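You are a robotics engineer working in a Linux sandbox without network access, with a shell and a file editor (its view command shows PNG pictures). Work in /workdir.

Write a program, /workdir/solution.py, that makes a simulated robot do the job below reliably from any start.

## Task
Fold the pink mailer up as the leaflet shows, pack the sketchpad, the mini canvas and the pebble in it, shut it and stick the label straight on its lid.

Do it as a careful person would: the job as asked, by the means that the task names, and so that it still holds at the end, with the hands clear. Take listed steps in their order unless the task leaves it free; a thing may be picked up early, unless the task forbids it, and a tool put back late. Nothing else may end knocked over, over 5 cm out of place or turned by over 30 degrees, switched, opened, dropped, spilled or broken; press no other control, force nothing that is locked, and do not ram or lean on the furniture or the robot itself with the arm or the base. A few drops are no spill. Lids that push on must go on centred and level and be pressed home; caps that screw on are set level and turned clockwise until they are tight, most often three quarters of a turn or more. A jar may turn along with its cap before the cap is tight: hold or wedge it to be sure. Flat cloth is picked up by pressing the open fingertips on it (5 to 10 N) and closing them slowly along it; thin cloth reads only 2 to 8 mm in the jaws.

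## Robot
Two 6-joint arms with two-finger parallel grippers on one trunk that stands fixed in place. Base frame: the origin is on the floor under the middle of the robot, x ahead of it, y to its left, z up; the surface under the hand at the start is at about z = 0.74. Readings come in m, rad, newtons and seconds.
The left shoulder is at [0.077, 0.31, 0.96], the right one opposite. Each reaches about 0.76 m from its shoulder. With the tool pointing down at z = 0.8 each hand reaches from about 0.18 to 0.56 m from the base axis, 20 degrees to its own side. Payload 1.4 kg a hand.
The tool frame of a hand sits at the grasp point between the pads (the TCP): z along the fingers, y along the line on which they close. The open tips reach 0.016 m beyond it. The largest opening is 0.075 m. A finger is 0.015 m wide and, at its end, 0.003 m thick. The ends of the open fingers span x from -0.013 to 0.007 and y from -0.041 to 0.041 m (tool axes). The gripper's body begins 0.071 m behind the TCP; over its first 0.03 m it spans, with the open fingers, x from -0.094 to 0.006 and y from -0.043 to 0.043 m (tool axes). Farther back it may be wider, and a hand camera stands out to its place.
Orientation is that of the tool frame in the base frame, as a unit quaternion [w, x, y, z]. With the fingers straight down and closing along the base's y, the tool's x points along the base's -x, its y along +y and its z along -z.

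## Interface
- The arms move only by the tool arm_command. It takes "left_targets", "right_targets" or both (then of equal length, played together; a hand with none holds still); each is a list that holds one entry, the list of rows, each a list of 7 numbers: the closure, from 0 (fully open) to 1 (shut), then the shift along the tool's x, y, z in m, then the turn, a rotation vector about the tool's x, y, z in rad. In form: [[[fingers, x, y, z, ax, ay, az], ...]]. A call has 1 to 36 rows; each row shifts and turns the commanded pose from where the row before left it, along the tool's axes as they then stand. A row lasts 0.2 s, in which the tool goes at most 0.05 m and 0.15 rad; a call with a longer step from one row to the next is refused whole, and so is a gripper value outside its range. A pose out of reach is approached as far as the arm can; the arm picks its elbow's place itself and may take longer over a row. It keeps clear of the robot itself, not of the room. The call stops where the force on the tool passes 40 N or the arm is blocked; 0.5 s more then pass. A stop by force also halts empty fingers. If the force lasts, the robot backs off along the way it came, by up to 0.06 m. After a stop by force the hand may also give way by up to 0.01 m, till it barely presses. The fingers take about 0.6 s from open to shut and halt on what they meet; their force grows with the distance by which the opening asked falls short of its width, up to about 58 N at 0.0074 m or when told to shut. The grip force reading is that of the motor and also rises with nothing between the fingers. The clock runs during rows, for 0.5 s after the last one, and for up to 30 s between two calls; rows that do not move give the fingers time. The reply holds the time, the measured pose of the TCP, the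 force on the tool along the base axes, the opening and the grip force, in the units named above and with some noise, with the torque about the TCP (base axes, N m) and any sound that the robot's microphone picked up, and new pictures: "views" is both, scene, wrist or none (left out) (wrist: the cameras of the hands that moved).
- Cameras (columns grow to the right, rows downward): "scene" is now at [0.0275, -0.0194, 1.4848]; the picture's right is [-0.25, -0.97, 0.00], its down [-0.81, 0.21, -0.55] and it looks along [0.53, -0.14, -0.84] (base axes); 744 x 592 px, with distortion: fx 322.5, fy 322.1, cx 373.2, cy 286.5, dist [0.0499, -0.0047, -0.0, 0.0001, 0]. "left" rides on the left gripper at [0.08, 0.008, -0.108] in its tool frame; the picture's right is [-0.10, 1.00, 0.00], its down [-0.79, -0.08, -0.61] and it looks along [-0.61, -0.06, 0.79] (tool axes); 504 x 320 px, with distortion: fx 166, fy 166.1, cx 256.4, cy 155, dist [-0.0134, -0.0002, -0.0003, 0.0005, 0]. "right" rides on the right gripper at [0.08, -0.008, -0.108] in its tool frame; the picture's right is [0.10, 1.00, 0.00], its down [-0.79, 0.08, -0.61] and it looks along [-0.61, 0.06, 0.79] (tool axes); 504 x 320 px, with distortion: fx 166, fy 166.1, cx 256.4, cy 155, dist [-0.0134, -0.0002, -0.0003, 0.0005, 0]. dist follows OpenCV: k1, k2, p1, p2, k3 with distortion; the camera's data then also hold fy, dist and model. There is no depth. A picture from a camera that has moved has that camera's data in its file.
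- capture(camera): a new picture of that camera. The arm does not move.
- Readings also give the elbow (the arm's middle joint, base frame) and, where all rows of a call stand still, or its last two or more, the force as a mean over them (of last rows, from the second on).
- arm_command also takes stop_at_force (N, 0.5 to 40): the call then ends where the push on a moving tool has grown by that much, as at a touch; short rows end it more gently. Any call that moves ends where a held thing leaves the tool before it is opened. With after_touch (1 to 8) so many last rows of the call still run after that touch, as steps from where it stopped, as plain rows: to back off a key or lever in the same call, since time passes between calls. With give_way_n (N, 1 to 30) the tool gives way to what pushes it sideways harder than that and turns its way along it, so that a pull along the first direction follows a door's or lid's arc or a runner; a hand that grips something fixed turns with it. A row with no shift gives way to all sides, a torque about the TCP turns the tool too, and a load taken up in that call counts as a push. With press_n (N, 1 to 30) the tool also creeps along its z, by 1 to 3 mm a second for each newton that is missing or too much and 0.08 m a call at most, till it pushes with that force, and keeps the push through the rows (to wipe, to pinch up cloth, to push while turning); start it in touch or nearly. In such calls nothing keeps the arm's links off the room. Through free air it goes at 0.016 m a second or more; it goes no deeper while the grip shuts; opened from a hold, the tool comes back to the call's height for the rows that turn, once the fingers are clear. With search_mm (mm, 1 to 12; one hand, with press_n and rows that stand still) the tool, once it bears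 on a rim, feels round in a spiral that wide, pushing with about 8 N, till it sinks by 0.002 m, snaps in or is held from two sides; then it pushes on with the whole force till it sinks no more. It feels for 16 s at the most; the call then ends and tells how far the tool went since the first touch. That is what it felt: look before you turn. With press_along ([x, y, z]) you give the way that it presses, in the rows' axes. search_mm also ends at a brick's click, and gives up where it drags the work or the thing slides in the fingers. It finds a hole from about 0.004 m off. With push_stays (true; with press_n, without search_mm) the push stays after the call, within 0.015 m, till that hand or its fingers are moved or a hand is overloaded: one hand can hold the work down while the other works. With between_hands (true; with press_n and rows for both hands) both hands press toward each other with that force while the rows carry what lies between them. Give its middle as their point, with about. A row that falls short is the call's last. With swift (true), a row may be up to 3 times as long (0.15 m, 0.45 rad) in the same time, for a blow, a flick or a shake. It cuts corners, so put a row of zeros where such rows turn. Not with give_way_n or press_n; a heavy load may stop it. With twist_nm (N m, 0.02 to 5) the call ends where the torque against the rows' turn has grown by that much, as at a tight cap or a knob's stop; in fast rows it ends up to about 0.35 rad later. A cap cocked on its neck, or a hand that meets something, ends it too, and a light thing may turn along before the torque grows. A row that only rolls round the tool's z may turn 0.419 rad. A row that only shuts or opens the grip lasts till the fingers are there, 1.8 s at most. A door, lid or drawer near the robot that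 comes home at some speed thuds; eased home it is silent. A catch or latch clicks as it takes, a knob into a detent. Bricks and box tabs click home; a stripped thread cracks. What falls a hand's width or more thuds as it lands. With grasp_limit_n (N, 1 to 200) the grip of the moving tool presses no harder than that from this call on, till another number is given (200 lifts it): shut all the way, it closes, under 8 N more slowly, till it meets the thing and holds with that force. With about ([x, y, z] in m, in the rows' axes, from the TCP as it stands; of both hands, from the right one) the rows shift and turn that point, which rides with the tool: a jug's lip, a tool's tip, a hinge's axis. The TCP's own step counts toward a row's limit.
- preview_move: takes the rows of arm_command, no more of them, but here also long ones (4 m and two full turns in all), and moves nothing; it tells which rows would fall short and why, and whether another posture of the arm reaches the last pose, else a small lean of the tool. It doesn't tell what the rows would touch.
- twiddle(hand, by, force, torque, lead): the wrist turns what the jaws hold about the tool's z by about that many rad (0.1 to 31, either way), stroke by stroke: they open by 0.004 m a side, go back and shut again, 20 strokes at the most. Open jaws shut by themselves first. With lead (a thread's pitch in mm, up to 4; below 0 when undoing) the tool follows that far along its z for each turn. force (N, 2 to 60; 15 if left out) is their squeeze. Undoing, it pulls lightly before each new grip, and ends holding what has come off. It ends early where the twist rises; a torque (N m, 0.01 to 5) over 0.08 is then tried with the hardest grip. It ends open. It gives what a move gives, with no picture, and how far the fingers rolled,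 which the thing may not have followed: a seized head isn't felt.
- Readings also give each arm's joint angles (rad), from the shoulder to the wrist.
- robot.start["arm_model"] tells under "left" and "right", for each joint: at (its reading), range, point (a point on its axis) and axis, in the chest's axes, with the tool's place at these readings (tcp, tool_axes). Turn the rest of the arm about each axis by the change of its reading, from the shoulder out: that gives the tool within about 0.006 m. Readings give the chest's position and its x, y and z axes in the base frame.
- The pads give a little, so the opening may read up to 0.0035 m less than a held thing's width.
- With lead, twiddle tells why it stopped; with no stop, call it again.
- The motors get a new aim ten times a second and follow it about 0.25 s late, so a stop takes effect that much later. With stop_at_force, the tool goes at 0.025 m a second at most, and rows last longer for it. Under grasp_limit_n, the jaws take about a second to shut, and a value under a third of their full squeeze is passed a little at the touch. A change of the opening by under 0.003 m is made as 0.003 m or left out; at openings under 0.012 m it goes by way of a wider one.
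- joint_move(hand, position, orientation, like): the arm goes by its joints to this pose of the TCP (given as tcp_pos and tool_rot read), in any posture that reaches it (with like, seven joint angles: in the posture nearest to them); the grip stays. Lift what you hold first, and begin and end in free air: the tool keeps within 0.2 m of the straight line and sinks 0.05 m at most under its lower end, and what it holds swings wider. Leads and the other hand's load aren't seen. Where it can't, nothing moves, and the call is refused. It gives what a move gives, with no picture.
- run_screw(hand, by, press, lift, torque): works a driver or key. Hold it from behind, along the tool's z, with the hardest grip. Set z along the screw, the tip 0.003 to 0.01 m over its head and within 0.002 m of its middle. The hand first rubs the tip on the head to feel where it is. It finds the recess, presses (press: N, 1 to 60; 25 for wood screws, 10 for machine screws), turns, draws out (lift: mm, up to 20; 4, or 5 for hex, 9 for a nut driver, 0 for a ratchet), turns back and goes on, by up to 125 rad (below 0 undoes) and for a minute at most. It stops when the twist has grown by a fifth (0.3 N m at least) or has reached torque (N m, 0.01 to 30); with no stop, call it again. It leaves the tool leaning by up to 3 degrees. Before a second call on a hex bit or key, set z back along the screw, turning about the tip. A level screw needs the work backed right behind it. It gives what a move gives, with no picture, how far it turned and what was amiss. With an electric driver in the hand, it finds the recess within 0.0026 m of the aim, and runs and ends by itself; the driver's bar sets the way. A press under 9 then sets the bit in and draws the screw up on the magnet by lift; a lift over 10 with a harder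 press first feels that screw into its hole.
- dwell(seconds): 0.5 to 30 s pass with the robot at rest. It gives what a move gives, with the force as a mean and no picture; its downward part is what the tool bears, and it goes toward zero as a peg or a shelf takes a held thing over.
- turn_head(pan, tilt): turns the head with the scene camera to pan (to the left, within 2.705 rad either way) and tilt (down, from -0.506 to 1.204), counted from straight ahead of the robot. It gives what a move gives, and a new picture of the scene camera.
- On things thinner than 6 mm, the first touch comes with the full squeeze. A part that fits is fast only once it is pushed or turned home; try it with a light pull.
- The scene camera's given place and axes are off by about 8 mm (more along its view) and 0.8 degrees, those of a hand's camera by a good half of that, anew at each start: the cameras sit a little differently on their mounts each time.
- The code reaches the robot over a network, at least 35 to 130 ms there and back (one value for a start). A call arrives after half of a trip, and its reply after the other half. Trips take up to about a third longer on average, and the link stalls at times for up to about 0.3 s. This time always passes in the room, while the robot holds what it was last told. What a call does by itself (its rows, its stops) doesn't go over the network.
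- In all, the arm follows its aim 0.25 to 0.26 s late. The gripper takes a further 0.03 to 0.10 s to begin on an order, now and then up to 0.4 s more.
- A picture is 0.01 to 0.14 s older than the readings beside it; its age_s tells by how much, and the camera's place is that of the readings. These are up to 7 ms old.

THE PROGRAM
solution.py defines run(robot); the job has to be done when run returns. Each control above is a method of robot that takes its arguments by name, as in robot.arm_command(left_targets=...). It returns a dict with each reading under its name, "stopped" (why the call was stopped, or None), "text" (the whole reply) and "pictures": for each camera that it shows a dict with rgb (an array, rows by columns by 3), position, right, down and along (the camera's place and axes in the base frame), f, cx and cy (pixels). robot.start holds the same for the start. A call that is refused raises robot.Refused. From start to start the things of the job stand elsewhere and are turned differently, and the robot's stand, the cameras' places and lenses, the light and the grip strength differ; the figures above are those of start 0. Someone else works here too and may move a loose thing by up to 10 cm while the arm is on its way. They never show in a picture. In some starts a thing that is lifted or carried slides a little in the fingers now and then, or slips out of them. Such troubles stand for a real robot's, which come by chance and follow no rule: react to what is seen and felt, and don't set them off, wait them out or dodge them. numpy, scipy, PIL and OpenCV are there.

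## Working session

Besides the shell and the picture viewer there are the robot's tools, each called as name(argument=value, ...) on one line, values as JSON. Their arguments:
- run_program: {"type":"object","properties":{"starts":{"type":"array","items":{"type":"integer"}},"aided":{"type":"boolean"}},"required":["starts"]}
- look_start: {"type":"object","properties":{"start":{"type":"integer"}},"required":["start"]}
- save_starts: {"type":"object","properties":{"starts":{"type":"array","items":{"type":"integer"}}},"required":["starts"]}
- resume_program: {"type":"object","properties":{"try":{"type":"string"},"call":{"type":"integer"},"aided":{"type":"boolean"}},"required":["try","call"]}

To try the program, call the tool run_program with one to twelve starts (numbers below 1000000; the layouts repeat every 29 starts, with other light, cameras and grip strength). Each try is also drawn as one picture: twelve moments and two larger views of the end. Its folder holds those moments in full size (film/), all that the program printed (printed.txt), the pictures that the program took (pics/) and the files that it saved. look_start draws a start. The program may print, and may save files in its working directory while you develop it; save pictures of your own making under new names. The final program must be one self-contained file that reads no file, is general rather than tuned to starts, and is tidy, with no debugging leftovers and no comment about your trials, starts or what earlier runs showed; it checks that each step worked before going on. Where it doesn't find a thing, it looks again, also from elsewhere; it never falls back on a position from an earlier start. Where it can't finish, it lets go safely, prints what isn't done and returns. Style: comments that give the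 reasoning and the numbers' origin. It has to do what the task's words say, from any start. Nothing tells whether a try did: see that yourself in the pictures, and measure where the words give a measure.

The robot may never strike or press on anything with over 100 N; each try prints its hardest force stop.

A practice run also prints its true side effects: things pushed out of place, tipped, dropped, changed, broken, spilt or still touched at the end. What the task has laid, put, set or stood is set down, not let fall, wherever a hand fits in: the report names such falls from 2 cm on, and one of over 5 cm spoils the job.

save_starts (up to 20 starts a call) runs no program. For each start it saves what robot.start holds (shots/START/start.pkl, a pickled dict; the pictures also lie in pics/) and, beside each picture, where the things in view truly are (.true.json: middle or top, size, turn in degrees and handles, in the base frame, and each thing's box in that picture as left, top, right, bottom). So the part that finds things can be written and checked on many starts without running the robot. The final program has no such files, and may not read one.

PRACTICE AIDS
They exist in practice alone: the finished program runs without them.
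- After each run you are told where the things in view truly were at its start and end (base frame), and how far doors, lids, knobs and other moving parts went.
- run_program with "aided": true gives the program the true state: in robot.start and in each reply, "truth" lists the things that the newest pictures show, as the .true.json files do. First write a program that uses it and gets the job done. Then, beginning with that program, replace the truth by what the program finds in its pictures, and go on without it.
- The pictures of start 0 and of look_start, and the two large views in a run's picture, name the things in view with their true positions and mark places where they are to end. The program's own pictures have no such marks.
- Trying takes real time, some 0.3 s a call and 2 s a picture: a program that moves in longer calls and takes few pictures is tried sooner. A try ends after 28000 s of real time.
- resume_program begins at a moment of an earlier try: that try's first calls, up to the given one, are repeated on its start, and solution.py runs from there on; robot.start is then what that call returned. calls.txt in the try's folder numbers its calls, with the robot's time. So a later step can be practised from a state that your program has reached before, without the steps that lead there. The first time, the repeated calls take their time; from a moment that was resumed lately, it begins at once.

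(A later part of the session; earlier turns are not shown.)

```bash
cd /workdir; cat src/kin.py src/motion.py
```

```text
import collections
import math
import re
import numpy as np
import cv2
from scipy.spatial.transform import Rotation as Rot

def unit(v):
    v = np.asarray(v, float)
    return v / np.linalg.norm(v)

def rot(v):
    return cv2.Rodrigues(np.asarray(v, float))[0]

def rotvec(R):
    return Rot.from_matrix(R).as_rotvec()

def pose(R=None, p=(0, 0, 0)):
    T = np.eye(4)
    if R is not None:
        T[:3, :3] = R
    T[:3, 3] = p
    return T

def inv(T):
    return pose(T[:3, :3].T, -T[:3, :3].T @ T[:3, 3])

def shift(x):
    return pose(rot(x[3:6]), x[:3])

def apply(T, P):
    return np.asarray(P, float) @ T[:3, :3].T + T[:3, 3]

def axes(z, x=None, y=None):
    z = unit(z)
    if x is not None:
        x = unit(np.asarray(x, float) - z * np.dot(x, z)); y = np.cross(z, x)
    else:
        y = unit(np.asarray(y, float) - z * np.dot(y, z)); x = np.cross(y, z)
    return np.column_stack([x, y, z])

class Chain:
    USED = [0, 1, 3, 4, 5, 6]
    def __init__(self, m, chest):
        self.at = np.array(m['at'])[self.USED]
        self.lim = np.array(m['range'])[self.USED]
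        self.pt = apply(chest, np.array(m['point'])[self.USED])
        self.ax = np.array(m['axis'])[self.USED] @ chest[:3, :3].T
        self.ax /= np.linalg.norm(self.ax, axis=1)[:, None]
        A = np.array(m['tool_axes']).T
        self.T0 = chest @ pose(axes(A[:, 2], x=A[:, 0]), m['tcp'])
    def fk(self, q, full=False):
        T = np.eye(4); pts = []; axs = []
        for a, p, d in zip(self.ax, self.pt, q - self.at):
            pts.append(T[:3, :3] @ p + T[:3, 3]); axs.append(T[:3, :3] @ a)
            R = rot(a * d)
            T = T @ pose(R, p - R @ p)
        T = T @ self.T0
        return (T, np.array(pts), np.array(axs)) if full else T
    def jac(self, q):
        T, pts, axs = self.fk(q, True)
        return T, np.vstack([np.cross(axs, T[:3, 3] - pts).T, axs.T])
    def ik(self, G, q, n=40):
        q = np.array(q, float)
        W = np.array([1, 1, 1, .2, .2, .2])
        for _ in range(n):
            T, J = self.jac(q)
            e = np.r_[G[:3, 3] - T[:3, 3], cv2.Rodrigues(G[:3, :3] @ T[:3, :3].T)[0].ravel()] * W
            if np.linalg.norm(e) < 2e-5: break
            J = J * W[:, None]
            d = J.T @ np.linalg.solve(J @ J.T + (1e-5 + .05 * e @ e) * np.eye(6), e)
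            q = np.clip(q + d * min(1, .5 / np.abs(d).max()), self.lim[:, 0], self.lim[:, 1])
        return q, np.linalg.norm(e)

def sin(a): return math.sin(math.radians(a))
def cos(a): return math.cos(math.radians(a))
def polar(r, a):
    return np.array([r * cos(a), r * sin(a)])

class Unreachable(Exception):
    pass

STIFF = np.array([80., 80., 80., 10., 10., 10.])
DEAD = np.array([.004, .011, .009, .005, .007, .006])
OPEN = 0.075
TIP = np.array([.001, 0, .016])
HAND = np.array([[-.044, 0, -.166], [-.044, 0, -.125], [-.044, 0, -.085], [.08, 0, -.108], [-.022, 0, -.04], [-.003, 0, 0]])
BALLS = np.array([.06, .05, .04, .063, .047, .044, .047, .05, .022, .03, .006])

def read_pose(r, side):
    w, x, y, z = r[side + '_tool_rot']
    return pose(Rot.from_quat([x, y, z, w]).as_matrix(), r[side + '_tcp_pos'])

def between(A, B, u):
    return pose(A[:3, :3] @ rot(u * rotvec(A[:3, :3].T @ B[:3, :3])), A[:3, 3] + u * (B[:3, 3] - A[:3, 3]))

def steps(A, B, shift, turn):
    return max(1, math.ceil(np.linalg.norm(B[:3, 3] - A[:3, 3]) / shift - 1e-6),
               math.ceil(np.linalg.norm(rotvec(A[:3, :3].T @ B[:3, :3])) / turn - 1e-6))

class Way:
    """A waypoint: the pose of one point of the hand, the jaws' opening and the force wanted there."""
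    def __init__(self, tip, at, grip, push=(0, 0, 0), speed=0.2, turn=0.65, wait=0):
        self.tip, self.at, self.grip = tip, np.asarray(at, float), grip
        self.push, self.speed, self.turn, self.wait, self.rows = np.asarray(push, float), speed, turn, wait, None

    @property
    def tcp(self):
        return self.tip @ pose(p=-self.at)

def way(F, tip, cam, lean=(0, 0), finger=None, gap=OPEN, grip=None, push=(0, 0, 0), back=0, **pace):
    lx, ly = np.radians(lean)
    R = rot([0, lx, 0]) @ rot([-ly, 0, 0]) @ axes([0, 0, -1], x=cam)
    side = 0 if finger is None else np.sign(R[:, 1] @ finger)
    return Way(F @ pose(R, tip), TIP + [0, side * gap / 2, -back], gap if grip is None else grip,
               F[:3, :3] @ np.asarray(push, float), **pace)

def pair(F, a, b, cam, lean, share=0, grip=None, push=(0, 0, 0), **pace):
    """The waypoint with one fingertip at a and the other at b; the push acts at that share of the way from a to b."""
    a, b = np.asarray(a, float), np.asarray(b, float)
    gap, line = np.linalg.norm(b - a), unit(b - a)
    R = axes(np.cross(line, cam) * -np.sign(np.cross(line, cam)[2]), x=np.cross(np.cross(line, cam), line))
    R = R @ rot([0, -np.radians(np.dot(lean, unit(np.r_[R[:2, 0], 0]))), 0])
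    return Way(F @ pose(R, a + share * (b - a)), TIP + [0, (share - .5) * gap * np.sign(R[:, 1] @ line), 0],
               gap if grip is None else grip, F[:3, :3] @ np.asarray(push, float), **pace)

class Arm:
    """One arm. Poses are where the hand really is, as far as that is known; only cmd is in the motors' own terms."""
    def __init__(self, side, start):
        self.side = side
        chest = pose(np.array(start['chest axes']).T, start['chest position'])
        self.motors, self.chain = (Chain(start['arm_model'][side], chest) for _ in range(2))
        self.mount, self.offsets = mount_of(start, side), []
        self.read(start)
        self.rebase(self.T, self.q, self.opening)

    def error(self, q):
        return inv(self.motors.fk(q)) @ self.chain.fk(q)

    def read(self, r):
        self.q = np.array(r[self.side + '_joint angles'])[Chain.USED]
        self.T = read_pose(r, self.side) @ self.error(self.q)
        self.force = np.array(r[self.side + '_force'])
        self.opening = r[self.side + '_opening']
        self.squeeze = r[self.side + '_finger_force']

    def rebase(self, T, q, grip):
        self.cmd, self.grip, self.q_aim, self.lead = T @ inv(self.error(q)), grip, q.copy(), np.zeros(6)
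        self.aim = Way(T @ pose(p=TIP), TIP, grip)

    def row(self, grip, goal):
        step = inv(self.cmd) @ goal
        self.grip, self.cmd = grip, goal
        return [float(np.clip(1 - grip / OPEN, 0, 1))] + step[:3, 3].tolist() + rotvec(step[:3, :3]).tolist()

    def resume(self, queue):
        """The rest of a move that was stopped, led in from where the hand has been left."""
        (grip, goal), self.cmd = queue[0], self.T @ inv(self.error(self.q))
        count = steps(self.cmd, goal, .03, .12)
        return [(grip, between(self.cmd, goal, (k + 1) / count)) for k in range(count)] + queue[1:]

    def correct(self, change):
        """Takes in what a picture has told: six offsets of the joints, then a shift and a turn of the hand (tool axes)."""
        now, aim = (inv(self.chain.fk(q)) for q in (self.q, self.q_aim))
        self.chain.at, self.chain.T0 = self.chain.at - change[:6], self.chain.T0 @ shift(change[6:])
        self.T = self.T @ now @ self.chain.fk(self.q)
        self.aim.tip = self.aim.tcp @ aim @ self.chain.fk(self.q_aim) @ pose(p=self.aim.at)

    def solve(self, T, q):
        q, miss = self.chain.ik(T, q)
        if miss > 5e-4:
            raise Unreachable('%s hand: %s' % (self.side, np.round(T[:3, 3], 3)))
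        return q

    def posture(self, T):
        """Joint angles for T with the elbow up and the wrist unflipped."""
        q = self.chain.at
        for u in (.33, .67):
            q, _ = self.chain.ik(between(self.chain.T0, T, u), q, 6)
        return self.solve(T, q)

    def balls(self, q):
        """Centres of the balls (radii BALLS) that stand for forearm, wrist, gripper and camera."""
        T, p, _ = self.chain.fk(q, True)
        return np.vstack([p[2], (2 * p[2] + p[3]) / 3, (p[2] + 2 * p[3]) / 3, p[3], p[4], apply(T, HAND)])

    def body_gap(self, q):
        P = self.balls(q)[3:]
        P[:, 1] = -abs(P[:, 1])
        shelf = np.linalg.norm(np.maximum(0, np.maximum([-1, -.461, .847] - P, P - [.201, .461, .86])), axis=1)
        return (shelf - [.063, .047, .044, .047, .009, -.002, .018, -.01]).min()

    def give(self, q, at, push):
        """How far the joints yield (rad) when the tool point at pushes with push."""
        T, J = self.chain.jac(q)
        return (np.cross(J[3:].T, T[:3, :3] @ at) + J[:3].T) @ push / STIFF

    def check(self, w, q, other):
        q = self.solve(w.tcp, q)
        qc = q + self.give(q, w.at, w.push)
        if min((qc - self.chain.lim[:, 0]).min(), (self.chain.lim[:, 1] - qc).min()) < .04:
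            raise Unreachable('joint limit')
        if self.body_gap(qc) < .008:
            raise Unreachable('trunk')
        for joints in (q, qc):
            apart = np.linalg.norm(self.balls(joints)[:, None] - other.balls(other.q_aim)[None], axis=2)
            if (apart - BALLS[:, None] - BALLS).min() < .005:
                raise Unreachable('other arm')
        return q

    def plan(self, ways):
        """-> list of (opening, commanded pose), and the state at the end."""
        out, q, last, A, grip = [], self.q_aim, self.cmd, self.aim, self.aim.grip
        lead = np.clip(self.lead + 2 * (q - self.q), -DEAD, DEAD)
        for B in ways:
            n = B.rows or max(min(steps(T, B.tip, B.speed * .2, B.turn * .2) for T in (A.tip, A.tcp @ pose(p=B.at))),
                    math.ceil(abs(B.grip - A.grip) / .03), math.ceil(np.linalg.norm(B.push - A.push) / 8))
            for u in np.arange(1, n + 1) / n:
                T = between(A.tip, B.tip, u) @ pose(p=-(A.at + u * (B.at - A.at)))
                q1 = self.solve(T, q)
                lead = np.clip(lead + 3 * (q1 - q), -DEAD, DEAD)
                q = q1
                give = self.give(q, A.at + u * (B.at - A.at), A.push + u * (B.push - A.push))
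                qc = np.clip(q + lead + give, self.chain.lim[:, 0] + .01, self.chain.lim[:, 1] - .01)
                C = self.motors.fk(qc)
                g = A.grip + u * (B.grip - A.grip)
                if u == 1 or min(abs(g - grip), abs(g - B.grip)) >= .004:
                    grip = g
                m = steps(last, C, .048, .145)
                out += [(grip, between(last, C, (k + 1) / m)) for k in range(m)]
                last = C
            out += [out[-1]] * B.wait
            A = B
        return out, (A, q, lead)

class Rig:
    def __init__(self, robot):
        self.robot = robot
        self.reply = robot.start
        self.rehearsing = False
        self.left, self.right = Arm('left', robot.start), Arm('right', robot.start)
        self.arms = (self.left, self.right)
        self.doubt, self.scene_error = np.diag(DOUBT ** 2), np.eye(4)

    def note(self, r):
        self.reply = r
        for a in self.arms:
            a.read(r)
        return r

    def play(self, moves, squeeze=None):
        plans = {arm: arm.plan(ways) for arm, ways in moves.items()}
        queues = {arm: rows for arm, (rows, _) in plans.items()}
        while queues:
            count = min(36, max(map(len, queues.values())))
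            kw = {'grasp_limit_n': squeeze} if squeeze and len(queues) == 1 else {}
            for a, queue in queues.items():
                kw[a.side + '_targets'] = [[a.row(*step) for step in (queue + queue[-1:] * count)[:count]]]
            r = self.note(self.robot.arm_command(**kw))
            # Card that slides out from between the pads ends a call as a lost grip does, and both hands stop pushing.
            slipped = re.search(r'row (\d+).*left the tool', r['stopped'] or '')
            if slipped:
                print('SLIP')
                queues = {a: a.resume(queues.get(a, [])[int(slipped[1]):] or [(a.grip, a.cmd)]) for a in self.arms}
            elif r['stopped'] or 'out of reach' in r['text']:
                for a in self.arms if r['stopped'] else queues:
                    a.rebase(a.T, a.q, a.grip)
                for arm in moves: trace(self, arm)
                raise Unreachable(r['stopped'] or r['text'][r['text'].index('out of reach'):][:160])
            else:
                queues = {a: queue[count:] for a, queue in queues.items() if queue[count:]}
        for arm, (_, state) in plans.items():
            arm.aim, arm.q_aim, arm.lead = state
            trace(self, arm)

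    def other(self, arm):
        return self.left if arm is self.right else self.right

    def feasible(self, step, *args):
        """Goes through a step without moving, and tells whether all its waypoints are within reach."""
        saved = [(a.q_aim, a.opening, a.aim) for a in self.arms], self.rehearsing, self.box.place.copy(), dict(self.box.angle)
        self.rehearsing = True
        try:
            step(self, *args)
            return True
        except Unreachable as e:
            self.why = str(e)
            return False
        finally:
            for a, state in zip(self.arms, saved[0]):
                a.q_aim, a.opening, a.aim = state
            self.rehearsing, self.box.place, self.box.angle = saved[1:]

    def first(self, step, options):
        """Carries a step out with the first of the argument lists that is within reach."""
        for args in options:
            if self.feasible(step, *args):
                if not self.rehearsing: print(step.__name__, [a.side if isinstance(a, Arm) else a for a in args])
                return step(self, *args)
            if self.robot.fake and not self.rehearsing: print('  no', [a for a in args if not isinstance(a, Arm)], self.why)
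        raise Unreachable(step.__name__ + ': ' + self.why)

    def move(self, arm, *ways, squeeze=None):
        if self.rehearsing:
            for w in ways:
                arm.q_aim, arm.opening, arm.aim = arm.check(w, arm.q_aim, self.other(arm)), 2 * abs(w.at[1]), w
            return
        self.play({arm: ways}, squeeze)

    def together(self, *pairs, rows=3):
        """Both hands go through their waypoints, given as (left, right), in step."""
        for both in pairs:
            for arm, w in zip(self.arms, both):
                w.rows = rows
                if self.rehearsing:
                    self.move(arm, w)
        if not self.rehearsing:
            self.play(dict(zip(self.arms, zip(*pairs))))

    def clasp(self, arm, opening, squeeze=200):
        """Moves the jaws alone; such a row lasts till they are there."""
        if not self.rehearsing:
            self.note(self.robot.arm_command(grasp_limit_n=squeeze, **{arm.side + '_targets': [[arm.row(opening, arm.cmd)]]}))
            arm.aim.grip = opening
            trace(self, arm)

    def jump(self, arm, W):
        T = W.tcp
        if self.rehearsing:
            arm.q_aim, arm.aim = arm.check(W, arm.posture(T), self.other(arm)), W
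            return
        q = arm.posture(T)
        told = arm.motors.fk(q)
        x, y, z, w = Rot.from_matrix(told[:3, :3]).as_quat()
        self.note(self.robot.joint_move(hand=arm.side, position=told[:3, 3].tolist(), orientation=[w, x, y, z],
                                        like=np.insert(q, 2, 0).tolist()))
        arm.rebase(T, q, arm.aim.grip)
        trace(self, arm)
```

```bash
cd /workdir; cat src/model.py src/sight.py src/dev.py
```

```text
TABLE = 0.74
CARD = 0.003

def panels():
    """name: (parent, a point of the crease, the way the panel extends from it, free edges as chains of points), in mm."""
    corner = lambda x, y, r: [(x - r + r * cos(a), y - r + r * sin(a)) for a in (0, 22.5, 45, 67.5, 90)]
    mirrored = lambda chain: [(-x, y) for x, y in chain[::-1]]
    notch = [(10 * cos(a), -122 + 10 * sin(a)) for a in (0, 30, 60)]
    front = [(90, -122)] + notch
    tuck = [(77.5, 236.6)] + corner(77.5, 295, 20)
    out = {'base': (None, (0, 0), (0, 1), [[p] for p in ((93.1, -59), (93.1, 59), (-93.1, 59), (-93.1, -59))]),
           'front': ('base', (0, -59), (0, -1), [[(90, -59)], front + [(0, -112)] + mirrored(front), [(-90, -59)]]),
           'back': ('base', (0, 59), (0, 1), [[p] for p in ((90, 59), (90, 121.5), (-90, 121.5), (-90, 59))]),
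           'lid': ('back', (0, 121.5), (0, 1), [[p] for p in ((82, 121.5), (82, 236.6), (-82, 236.6), (-82, 121.5))]),
           'tuck': ('lid', (0, 236.6), (0, 1), [tuck + mirrored(tuck)])}
    ear = [(90, 61), (145.7, 61), (145.7, 104), (122, 120), (90, 120)]
    wing = [(82, 125), (100, 133), (117, 146), (130, 160), (137, 174), (137, 212), (82, 230)]
    for s in (-1, 1):
        for name, parent, x, chains in [
                ('front ear', 'front', 90, [[(x, -y) for x, y in ear]]), ('back ear', 'back', 90, [ear]),
                ('outer', 'base', 93.1, [[(93.1, -60.5), (156.3, -60.5)], [(156.3, 60.5), (93.1, 60.5)]]),
                ('top', ('outer', s), 156.3, [[p] for p in ((156.3, -60.5), (163.1, -56), (163.1, 56), (156.3, 60.5))]),
                ('inner', ('top', s), 163.1, [[(163.1, -56), (225.2, -54), (225.2, 54), (163.1, 56)]]),
                ('wing', 'lid', 82, [wing])]:
            out[name, s] = (parent, (s * x, 0), (s, 0), [[(s * px, py) for px, py in c] for c in chains])
    return out

PANELS = panels()
NAMES = list(PANELS)
OUTLINES = [np.vstack(p[3]) / 1000 for p in PANELS.values()]
SLOTS = [[(s * x, t * y) for x, y in ((85, 20), (85, 44), (88.5, 44), (88.5, 20), (85, 20))] for s in (-1, 1) for t in (-1, 1)]

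def inside(P, outline):
    """Which of the points lie within the polygon (by counting crossings)."""
    a, b = outline, np.roll(outline, 1, axis=0)
    x, y = P[:, :1], P[:, 1:2]
    crosses = (a[:, 1] > y) != (b[:, 1] > y)
    return (crosses & (x < a[:, 0] + (y - a[:, 1]) * (b[:, 0] - a[:, 0]) / (b[:, 1] - a[:, 1] + 1e-12))).sum(axis=1) % 2 == 1

def edge_samples(step=.004):
    """Points along all cut edges: their panel, their place on the flat blank and the normal that leaves the card."""
    panel, place, normal = [], [], []
    for i, name in enumerate(NAMES):
        for chain in SLOTS if name == 'base' else PANELS[name][3]:
            chain = np.array(chain) / 1000
            for a, b in zip(chain, chain[1:]):
                count = round(np.linalg.norm(b - a) / step - .2)
                n = unit([b[1] - a[1], a[0] - b[0]])
                if inside(((a + b) / 2 + .001 * n)[None], chain if name == 'base' else OUTLINES[i])[0] != (name == 'base'):
                    n = -n
                for u in (np.arange(count) + 1) / (count + 1):
                    panel.append(i), place.append([*(a + u * (b - a)), 0]), normal.append([*n, 0])
    return np.array(panel), np.array(place), np.array(normal)

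def panel_poses(angles):
    """The pose of each panel's middle plane in the mailer's frame, for the creases' angles (degrees, in the order of NAMES)."""
    poses = {}
    for (name, (parent, point, way_out, _)), angle in zip(PANELS.items(), angles):
        R = rot(np.radians(angle) * np.array([way_out[1], -way_out[0], 0.]))
        p = np.array([*point, 0]) / 1000
        poses[name] = poses[parent] @ pose(R, p - R @ p) if parent else pose(p=[0, 0, CARD / 2])
    return np.array(list(poses.values()))

def on_table(x, y, yaw):
    return pose(rot([0, 0, math.radians(yaw)]), [x, y, TABLE])

class View:
    """A picture with its camera."""
    def __init__(self, picture):
        self.rgb = np.asarray(picture['rgb'], np.float32)
        self.pose = pose(axes(picture['along'], x=picture['right']), picture['position'])
        self.focal = np.array([picture['f'], picture.get('fy', picture['f'])])
        self.centre = np.array([picture['cx'], picture['cy']])
        self.dist = np.array(picture.get('dist', np.zeros(5)), float)
        soft = cv2.GaussianBlur(self.rgb, (0, 0), .8)
        self.grey = soft.mean(axis=2)
        self.magenta = soft[..., 0] + soft[..., 2] - 2 * soft[..., 1]
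        self.hue = self.magenta / (3 * self.grey + 20)

    def pixels(self, P):
        """Where points, given in the camera's frame, show in the picture."""
        p = np.clip(P[..., :2] / np.maximum(P[..., 2:], .01), -2.5, 2.5)
        r = (p * p).sum(axis=-1, keepdims=True)
        return self.centre + self.focal * p * (1 + self.dist[0] * r + self.dist[1] * r * r)

    def rays(self, uv):
        p = d = (np.asarray(uv, float) - self.centre) / self.focal
        for _ in range(5):
            r = (p * p).sum(axis=-1, keepdims=True)
            p = d / (1 + self.dist[0] * r + self.dist[1] * r * r)
        return np.concatenate([p, np.ones_like(p[..., :1])], axis=-1)

    def sample(self, image, uv):
        uv = uv.astype(np.float32)
        return cv2.remap(image, uv[..., 0], uv[..., 1], cv2.INTER_LINEAR, borderMode=cv2.BORDER_REPLICATE)

    def holds(self, uv, margin=3):
        return ((uv > margin) & (uv < np.array(self.grey.shape[::-1]) - 1 - margin)).all(axis=-1)

PINK = 0.07
EDGE_PANEL, EDGE_PLACE, EDGE_NORMAL = edge_samples()

def first_hit(poses, rays):
    """How far along each ray from the camera the nearest panel lies (poses in the camera's frame)."""
    depth = np.full(len(rays), np.inf)
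    for T, outline in zip(poses, OUTLINES):
        t = T[:3, 3] @ T[:3, 2] / (rays @ T[:3, 2] + 1e-12)
        hit = (t > .02) & (t < depth)
        hit[hit] = inside((t[hit, None] * rays[hit] - T[:3, 3]) @ T[:3, :2], outline)
        depth[hit] = t[hit]
    return depth

def edges_in_view(view, poses):
    """The samples that should show as a border of pink: (indices, places on the face turned to the camera, image normals)."""
    T = poses[EDGE_PANEL]
    put = lambda P: np.einsum('nij,nj->ni', T[:, :3, :3], P) + T[:, :3, 3]
    sight = put(EDGE_PLACE)
    facing = -(T[:, :3, 2] * sight).sum(axis=1) / np.linalg.norm(sight, axis=1)
    place = EDGE_PLACE + np.sign(facing)[:, None] * [0, 0, CARD / 2]
    P = put(place)
    uv = view.pixels(P)
    along = view.pixels(put(place + .001 * np.cross(EDGE_NORMAL, [0, 0, 1]))) - uv
    across = view.pixels(put(place + .001 * EDGE_NORMAL)) - uv
    normal = along[:, ::-1] * [1, -1] / (np.linalg.norm(along, axis=1, keepdims=True) + 1e-9)
    normal *= np.sign((normal * across).sum(axis=1, keepdims=True))
    free = first_hit(poses, P / P[:, 2:]) > P[:, 2] - .002
    open_beyond = np.isinf(first_hit(poses, view.rays(uv + 2 * normal))) | (EDGE_PANEL == 0)
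    cut_shows = ((view.pixels(put(2 * EDGE_PLACE - place)) - uv) * normal).sum(axis=1) > 1.2
    for s in (-1, 1):
        foot = apply(inv(poses[0]) @ poses[NAMES.index(('inner', s))], [s * .2252, 0, 0])
        free &= ~((EDGE_PANEL == 0) & (abs(EDGE_PLACE[:, 0] - foot[0]) < .015) & (foot[2] < .015))
    keep = np.flatnonzero((P[:, 2] > .04) & view.holds(uv) & free & (open_beyond | cut_shows) & (abs(facing) > .08))
    return keep, place[keep], normal[keep]

def borders(view, uv, normal, reach):
    """Looks along each normal for the nearest place where pink ends; -> distances in px (nan: none, or hidden by a hand)."""
    offsets = np.arange(-reach - 2, reach + 2.5, .5)
    line = uv[:, None] + offsets[:, None] * normal[:, None]
    magenta, hue, grey = (view.sample(image, line) for image in (view.magenta, view.hue, view.grey))
    fall = magenta[:, 2:-6] - magenta[:, 6:-2]
    before, after = hue[:, :-8], np.minimum(hue[:, 6:-2], hue[:, 8:])
    peak = np.zeros_like(fall, bool)
    peak[:, 1:-1] = (fall[:, 1:-1] >= fall[:, :-2]) & (fall[:, 1:-1] > fall[:, 2:])
    good = peak & (before > PINK) & (after < .62 * before) & (fall > 8) & view.holds(line[:, 4:-4])
    best = np.where(good, abs(offsets[4:-4]), np.inf).argmin(axis=1).clip(1, fall.shape[1] - 2)
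    rows = np.arange(len(uv))
    a, b, c = (fall[rows, best + k] for k in (-1, 0, 1))
    found = offsets[4 + best] + .25 * (a - c) / np.minimum(a - 2 * b + c, -1e-6)
    return np.where(good[rows, best], found, np.nan)

def align(view, poses_for, sigma, reaches=(28, 28, 20, 14, 9, 6, 4, 3)):
    """Finds the changes (of spread sigma) that lay the model's edges on the picture's.

    poses_for(changes) gives the panels in the camera's frame. """
    x, active = np.zeros(len(sigma)), np.flatnonzero(sigma)
    for reach in reaches:
        keep, place, normal = edges_in_view(view, poses_for(x))
        if len(keep) < 20:
            return Fit(x, np.diag(sigma ** 2), 0, 0, None)
        def image(x):
            T = poses_for(x)[EDGE_PANEL[keep]]
            return view.pixels(np.einsum('nij,nj->ni', T[:, :3, :3], place) + T[:, :3, 3])
        uv = image(x)
        gap = borders(view, uv, normal, reach)
        seen = np.isfinite(gap)
        J = np.column_stack([((image(x + .01 * sigma[k] * np.eye(len(x))[k]) - uv) * normal).sum(axis=1) * 100 for k in active])[seen]
        step, scale = np.zeros(len(active)), reach / 2
        for _ in range(6):
            weight = 1 / (1 + ((gap[seen] - J @ step) / scale) ** 2) ** 2 / (scale ** 2 * 4 + 1)
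            H = J.T @ (weight[:, None] * J) + np.eye(len(active))
            step = np.linalg.solve(H, J.T @ (weight * gap[seen]) - x[active] / sigma[active])
            scale = max(.8 * scale, .7)
        x[active] += step * sigma[active]
    doubt = np.zeros((len(x), len(x)))
    doubt[np.ix_(active, active)] = np.linalg.inv(H) * np.outer(sigma[active], sigma[active])
    hits = np.zeros(len(keep), bool)
    hits[seen] = abs(gap[seen] - J @ step) < 1.3
    uv = image(x)
    # Where neither pink nor the green table lies on the card's side of an edge, an arm hides it.
    misses = ~hits & (abs(view.sample(view.hue, (uv - 1.5 * normal)[None])[0]) > .045)
    return Fit(x, doubt, hits.sum(), misses.sum(), (keep, uv, hits, misses))

Fit = collections.namedtuple('Fit', 'change doubt hits misses info')

def cover(view, poses):
    """Pink pixels less green ones within the model's silhouette."""
    mask = np.zeros(view.hue.shape, np.uint8)
    for T, outline in zip(poses, OUTLINES):
        ring = np.concatenate([np.linspace(a, b, 4, endpoint=False) for a, b in zip(outline, np.roll(outline, -1, axis=0))])
        cv2.fillPoly(mask, [np.round(4 * view.pixels(ring @ T[:3, :2].T + T[:3, 3])).astype(np.int32)], 1, shift=2)
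    hue = view.hue[mask > 0]
    return (hue > PINK).sum() - (hue < -.045).sum()

def finger_offset(view, tool, opening):
    """Where the camera really sits on its hand: the shift (tool axes) that lays the fingers' outline on the picture.

    Returns the shift and the share of the outline that was found."""
    # The outline of a finger's last 20 mm as its camera sees it: (x, distance from the pad's plane, z) in mm.
    chain = np.array(FINGER) / 1000
    place, along = [], []
    for side in (-1, 1):
        points = chain * [1, side, 1] + [0, side * opening / 2, 0]
        for a, b, count in zip(points, points[1:], FINGER_N):
            place += [a + u * (b - a) for u in (np.arange(count) + .5) / count]
            along += [side * unit(b - a)] * count
    place, along, to_camera = np.array(place), np.array(along), inv(view.pose) @ tool
    image = lambda shift, P=place: view.pixels(apply(to_camera, P - shift))
    normal = (image(0, place + .001 * along) - image(0))[:, ::-1] * [1, -1]
    normal /= np.linalg.norm(normal, axis=1, keepdims=True)
    light = np.log(view.grey + 10)
    rise = lambda uv, n: view.sample(light, uv + n) - view.sample(light, uv - n)
    # A coarse search over image shifts first, since the mount may be off by more than a fingertip's width.
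    grid = np.mgrid[-10:10.5:.5, -10:10.5:.5].reshape(2, -1).T
    best = grid[np.minimum(rise(image(0) + grid[:, None], normal), .3).sum(axis=1).argmax()]
    shift, offsets = np.zeros(3), np.arange(-2.5, 2.6, .1)
    for _ in range(4):
        uv = image(shift) + best
        line = uv[:, None] + offsets[:, None] * normal[:, None]
        slope = view.sample(view.grey, line + .7 * normal[:, None]) - view.sample(view.grey, line - .7 * normal[:, None])
        gap = offsets[slope.argmax(axis=1)]
        weight = (slope.max(axis=1) > 6) / (1 + gap ** 2) ** 2
        J = np.column_stack([((image(shift + 1e-4 * e) - image(shift)) * normal).sum(axis=1) * 1e4 for e in np.eye(3)])
        shift = shift + np.linalg.solve(J.T @ (weight[:, None] * J) + 4e3 * np.eye(3), J.T @ (weight * (gap + normal @ best)))
        best = np.zeros(2)
    return shift, (weight > .5).mean(), (uv, weight > .5, gap)

FINGER = [(-20, .7, -1), (-4, .3, 14.5), (6.5, .25, 16), (6.5, 3.1, 16), (6.5, 6.8, -4)]
FINGER_N = (8, 5, 3, 10)

class Mailer:
    """What is known of the mailer: its place on the table and its creases' angles."""
    def __init__(self, x, y, yaw):
        self.place, self.angle = np.array([x, y, yaw], float), dict.fromkeys(NAMES, 0.)

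    @property
    def frame(self):
        return on_table(*self.place)

    def fit(self, view, carrier, mount, root, loose, guesses):
        """Fits the camera carrier's error and the place (together root times the first nine changes), and the angles.

        Of the guesses for the angles, the best one wins."""
        sigma = np.r_[np.ones(9), 0, [loose.get(name, 1.5) for name in NAMES[1:]]]
        best = None
        for guess in guesses:
            angles = np.array([guess.get(name, self.angle[name]) for name in NAMES], float)
            def poses_for(x):
                d = root @ x[:9]
                return inv(carrier @ shift(d) @ mount) @ on_table(*self.place + d[6:]) @ panel_poses(angles + x[9:])
            fit = align(view, poses_for, sigma)
            score = fit.hits - fit.misses + cover(view, poses_for(fit.change)) / 15
            if best is None or score > best[0]:
                best = score, fit, angles
        return best[1:]

# What the pictures keep up to date, by its spread at the start: for each arm the joints' offsets and what these leave
# unexplained at the hand; the scene camera's error; the mailer's place.
DOUBT = np.array(([.02] * 3 + [.04] * 3 + [.003] * 3 + [.012] * 3) * 2 + [.008] * 3 + [.015] * 3 + [.02, .02, 5])
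WANDER = np.array([.001] * 3 + [.004] * 3)

def look(G, arm, slide=.004, loose={}, guesses=({},)):
    """Takes a picture with a hand's camera (arm None: the head's) and brings the robot's errors and the mailer up to date."""
    if G.rehearsing or G.robot.fake:
        return True
    camera = arm.side if arm else 'scene'
    view = View(G.robot.capture(camera=camera)['pictures'][camera])
    J, noise = np.zeros((9, len(DOUBT))), np.zeros(len(DOUBT))
    J[6:, 30:], noise[30:] = np.eye(3), (slide, slide, 400 * slide)
    if arm:
        told, k = view.pose @ inv(arm.mount), 12 * G.arms.index(arm)
        if arm.opening > .03 and len(arm.offsets) < 5:
            offset, share, _ = finger_offset(view, told, arm.opening)
            if share > .9:
                arm.offsets.append(offset)
        carrier = told @ arm.error(arm.q)
        mount = pose(p=np.median(arm.offsets, axis=0) if arm.offsets else (0, 0, 0)) @ arm.mount
        J[:6, k:k + 12] = np.hstack([np.kron(np.eye(2), carrier[:3, :3].T) @ arm.chain.jac(arm.q)[1], np.eye(6)])
        noise[k + 6:k + 12] = WANDER
    else:
        carrier, mount = view.pose @ G.scene_error, np.eye(4)
        J[:6, 24:30] = np.eye(6)
    G.doubt = G.doubt + np.diag(noise ** 2)
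    best = None
    for widen in (0, 4):
        doubt = G.doubt + np.diag((widen * noise) ** 2)
        root = np.linalg.cholesky(J @ doubt @ J.T)
        fit, angles = G.box.fit(view, carrier, mount, root, loose, guesses)
        if best is None or fit.hits - fit.misses > best[0].hits - best[0].misses + 10:
            best = fit, angles, doubt, root
        if fit.hits > 3 * fit.misses:
            break
    fit, angles, doubt, root = best
    good = fit.hits > 50 and fit.hits > 1.5 * fit.misses
    if good:
        gain = doubt @ J.T @ np.linalg.inv(root.T)
        change = gain @ fit.change[:9]
        G.doubt = doubt - gain @ (np.eye(9) - fit.doubt[:9, :9]) @ gain.T
        G.left.correct(change[:12])
        G.right.correct(change[12:24])
        G.scene_error = G.scene_error @ shift(change[24:30])
        G.box.place = G.box.place + change[30:]
        G.box.angle = dict(zip(NAMES, angles + fit.change[9:]))
        G.box.spread = dict(zip(NAMES, np.sqrt(np.diag(fit.doubt))[9:]))
    trace_look(G, arm, view, fit, loose, good, root @ fit.change[:9])
    return good
import pickle
_LOG=open('log.txt','w')
def print(*a):
    _LOG.write(' '.join(str(x) for x in a)+'\n'); _LOG.flush()
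import time
_T0=time.time()
def f3(v, k=1000): return '[' + ' '.join('%.0f' % (k * x) for x in v) + ']'
_TR=open('trace.pkl','wb')
BULK=np.array([[x,y,z] for x in (-.094,.006) for y in (-.043,.043) for z in (-.071,-.101)]+[[x,y,z] for x in (.06,.1) for y in (-.025,.025) for z in (-.09,-.125)])
def trace(rig,a):
    o=rig.left if a is rig.right else rig.right; aim=a.aim.tcp
    pickle.dump(dict(side=a.side,t=rig.reply['t'],cmd=a.cmd,aim=aim,T=a.T,q=a.q,qa=a.q_aim,F=a.force,M=rig.reply[a.side+'_moment'],push=a.aim.push,lead=a.lead),_TR); _TR.flush()
    low=apply(aim,BULK)[:,2].min(); tip=apply(a.T,a.aim.at); M=rig.robot.mailer() if 'pink mailer' in rig.robot.tr else np.eye(4); R=M[:3,:3].T
    snd=[l for l in rig.reply['text'].split('\n') if not l.startswith(('t:','left_','right_','chest','head','left joints','right joints'))]
    print(' .%d'%rig.robot.n,a.side[0],f3(apply(inv(M),tip)),'e',f3(R@(tip-a.aim.tip[:3,3])),f3(R@rotvec(a.T[:3,:3]@aim[:3,:3].T),57.3),'F',f3(R@a.force,1),'g%.1f/%.0f'%(a.opening*1000,a.squeeze),'LOW %.3f'%low if low<.748 else '',' '.join(snd)[:150])
class Rec:
    """Logs every call and reply (without pixels)."""
    def __init__(S,robot):
        S._r=robot; S.start=robot.start; S.Refused=robot.Refused; S._f=open('rec.pkl','wb'); S.tr={}; S.n=0; S._log('start',{},robot.start)
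        S.fake=type(robot).__name__=='Fake'
    def _log(S,n,k,r):
        d={a:b for a,b in r.items() if a!='pictures'}
        d['pictures']={c:{a:b for a,b in p.items() if a!='rgb'} for c,p in r.get('pictures',{}).items()}
        for t in r.get('truth') or []: S.tr[t['name']]=t
        S.fresh={TRUE[t['name'][12:]] for t in r.get('truth') or [] if t['name'][12:] in TRUE}
        pickle.dump((n,k,d),S._f); S._f.flush()
    def __getattr__(S,n):
        f=getattr(S._r,n)
        def g(**k):
            r=f(**k); S.n+=1; S._log(n,k,r); return r
        return g
    def mailer(S):
        m=S.tr['pink mailer']; return pose(rot([0,0,math.radians(m['yaw'])]),[m['centre'][0],m['centre'][1],0.74])
    def angles(S,*cams):
        o={}
        for c in cams or ('scene',):
            for t in S.capture(camera=c).get('truth',[]):
                if 'now' in t: o[''.join(w[0] for w in t['name'][12:].split()).upper()]=round(t['now'])
                if t['name']=='pink mailer': o['m']='%s/%s/%s'%(f3(t['centre']),t['yaw'],t['tilt'])
        return ' '.join('%s=%s'%kv for kv in sorted(o.items()) if kv[1]!=0)
DOWN = axes([0,0,-1], x=[-1,0,0])

def _say(G,txt,*cams):
    if not G.rehearsing: print(txt,' '.join(w for w in G.robot.angles(*cams).split(' ') if not(G.quiet and re.match(r'(BW|FW|.[BF]E|.[IO]W|.WT)=',w))))
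Rig.say=_say; Rig.quiet=False
def park(G,A):
    s=1 if A is G.left else -1
    G.jump(A,way(np.eye(4),[.3,s*.42,.93],(-1,0,0)))
_G=[]
def guarded(f):
    def run(robot):
        try: f(robot)
        except Unreachable as e: print('STOP',e)
        if _G: _G[0].mark('end')
        print('real %.0f'%(time.time()-_T0))
    return run
def lift_off(G,A,h=.18):
    d=A.T[:3,:3].T@[0,0,h/5]
    if not G.robot.fake: G.note(G.robot.arm_command(**{A.side+'_targets':[[[float(np.clip(1-A.opening/OPEN,0,1)),*d.tolist(),0,0,0]]*5]}))

TRUE={'front wall':'front','back wall':'back','lid':'lid','tuck flap':'tuck'}
for _w,_s in(('left',-1),('right',1)):
    for _a,_b in {'front ear':'front ear','back ear':'back ear','outer wall':'outer','wall top':'top','inner wall':'inner','lid wing':'wing'}.items(): TRUE[_w+' '+_a]=(_b,_s)
def short(n): return n if isinstance(n,str) else 'LR'[n[1]>0]+''.join(w[0] for w in n[0].split())
def true_angles(G): return {TRUE[k[12:]]:t['now'] for k,t in G.robot.tr.items() if k[12:] in TRUE and 'now' in t}
def mount_of(start,side):
    if start.get('t',0)==0 and side in start['pictures']: return inv(read_pose(start,side))@View(start['pictures'][side]).pose
    return np.array(MOUNTS[side])
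def trace_look(G,arm,view,fit,loose,good,d9):
    ta=true_angles(G); m=G.robot.tr.get('pink mailer'); b=G.box
    d='' if m is None else 'dm[%.0f %.0f %.0f]'%((b.place[0]-m['centre'][0])*1000,(b.place[1]-m['centre'][1])*1000,b.place[2]-m['yaw'])
    fresh=G.robot.fresh
    print('look%d'%G.robot.n,'s' if arm is None else arm.side[0],'' if good else 'BAD','%d/%d'%(fit.hits,fit.misses),d,'d'+f3(d9[:3])+f3(d9[3:6],57.3)+f3(d9[6:]*[1,1,.001]),'' if arm is None else 'q'+f3(arm.motors.at-arm.chain.at,573),
          ' '.join('%s=%.0f'%(short(n),b.angle[n])+('(%.0f)'%ta[n] if n in fresh else '') for n in NAMES[1:] if n in loose or (n in fresh and abs(ta[n]-b.angle[n])>5)))
    im=cv2.resize(view.rgb[...,::-1].astype(np.uint8),None,fx=1.5,fy=1.5,interpolation=cv2.INTER_CUBIC)
    if fit.info:
        for p,h,ms in zip(*fit.info[1:]): cv2.circle(im,tuple(np.round(((p+.5)*1.5-.5)*16).astype(int).tolist()),16,(0,255,255) if h else (0,0,255) if ms else (255,0,0),-1,cv2.LINE_AA,4)
    cv2.imwrite('look%03d.jpg'%G.robot.n,im)
def from_truth(G,**angles):
    G.robot.angles('scene'); m=G.robot.tr['pink mailer']; G.box=Mailer(*m['centre'][:2],m['yaw'])
    for k,v in angles.items():
        for n in NAMES:
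            if short(n)==k or short(n)[1:]==k: G.box.angle[n]=v
    if not G.robot.fake: G.box.angle.update(true_angles(G))
MOUNTS={'left': [[-0.09759, -0.78486, -0.61194, 0.08115], [0.99523, -0.07753, -0.05929, 0.00749], [-0.00091, -0.6148, 0.78868, -0.10753], [0.0, 0.0, 0.0, 1.0]], 'right': [[0.0964, -0.78617, -0.61044, 0.08009], [0.99534, 0.07689, 0.05815, -0.00848], [0.00122, -0.61321, 0.78992, -0.10788], [0.0, 0.0, 0.0, 1.0]]}
STATE=None
_MK=open('marks.pkl','wb')
def _mark(G,name):
    if G.rehearsing: return
    n=G.robot.n+G.robot.base
    arms=[{k:(vars(v) if k=='aim' else v) for k,v in vars(a).items() if k not in('chain','motors')}|dict(_at=a.chain.at,_T0=a.chain.T0) for a in G.arms]
    extra={k:v for k,v in vars(G).items() if k not in('robot','reply','left','right','arms','box','rehearsing')}
    pickle.dump(dict(name=name,n=n,arms=arms,box=vars(G.box),extra=extra,tr=G.robot.tr),_MK); _MK.flush(); print('MARK',name,n)
Rig.mark=_mark
def begin(robot,base=0):
    robot=Rec(robot); robot.base=STATE['n'] if STATE else base
    if STATE and robot.fake:
        for d in STATE['arms']:
            f=robot._r; f.T[d['side']]=d['cmd']@inv(d.get('error',np.eye(4))); f.q[d['side']]=f.ch[d['side']].ik(f.T[d['side']],d['q'])[0]
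    G=Rig(robot); _G.append(G)
    if STATE:
        for a,d in zip(G.arms,STATE['arms']):
            d=dict(d); E=d.pop('error',None); vars(a).update(d); a.aim=Way(None,TIP,0); vars(a.aim).update(d['aim']); a.grip=d.get('grip',a.aim.grip)
            if E is None: a.chain.at,a.chain.T0=d['_at'],d['_T0']
            else: a.cmd=a.cmd@inv(E); a.T=a.T@inv(E); a.aim.tip=a.aim.tcp@inv(E)@pose(p=a.aim.at)
        G.box=Mailer(0,0,0); vars(G.box).update(STATE['box']); vars(G).update(STATE['extra']); robot.tr=dict(STATE['tr'],**({} if robot.fake else robot.tr))
    return G
```

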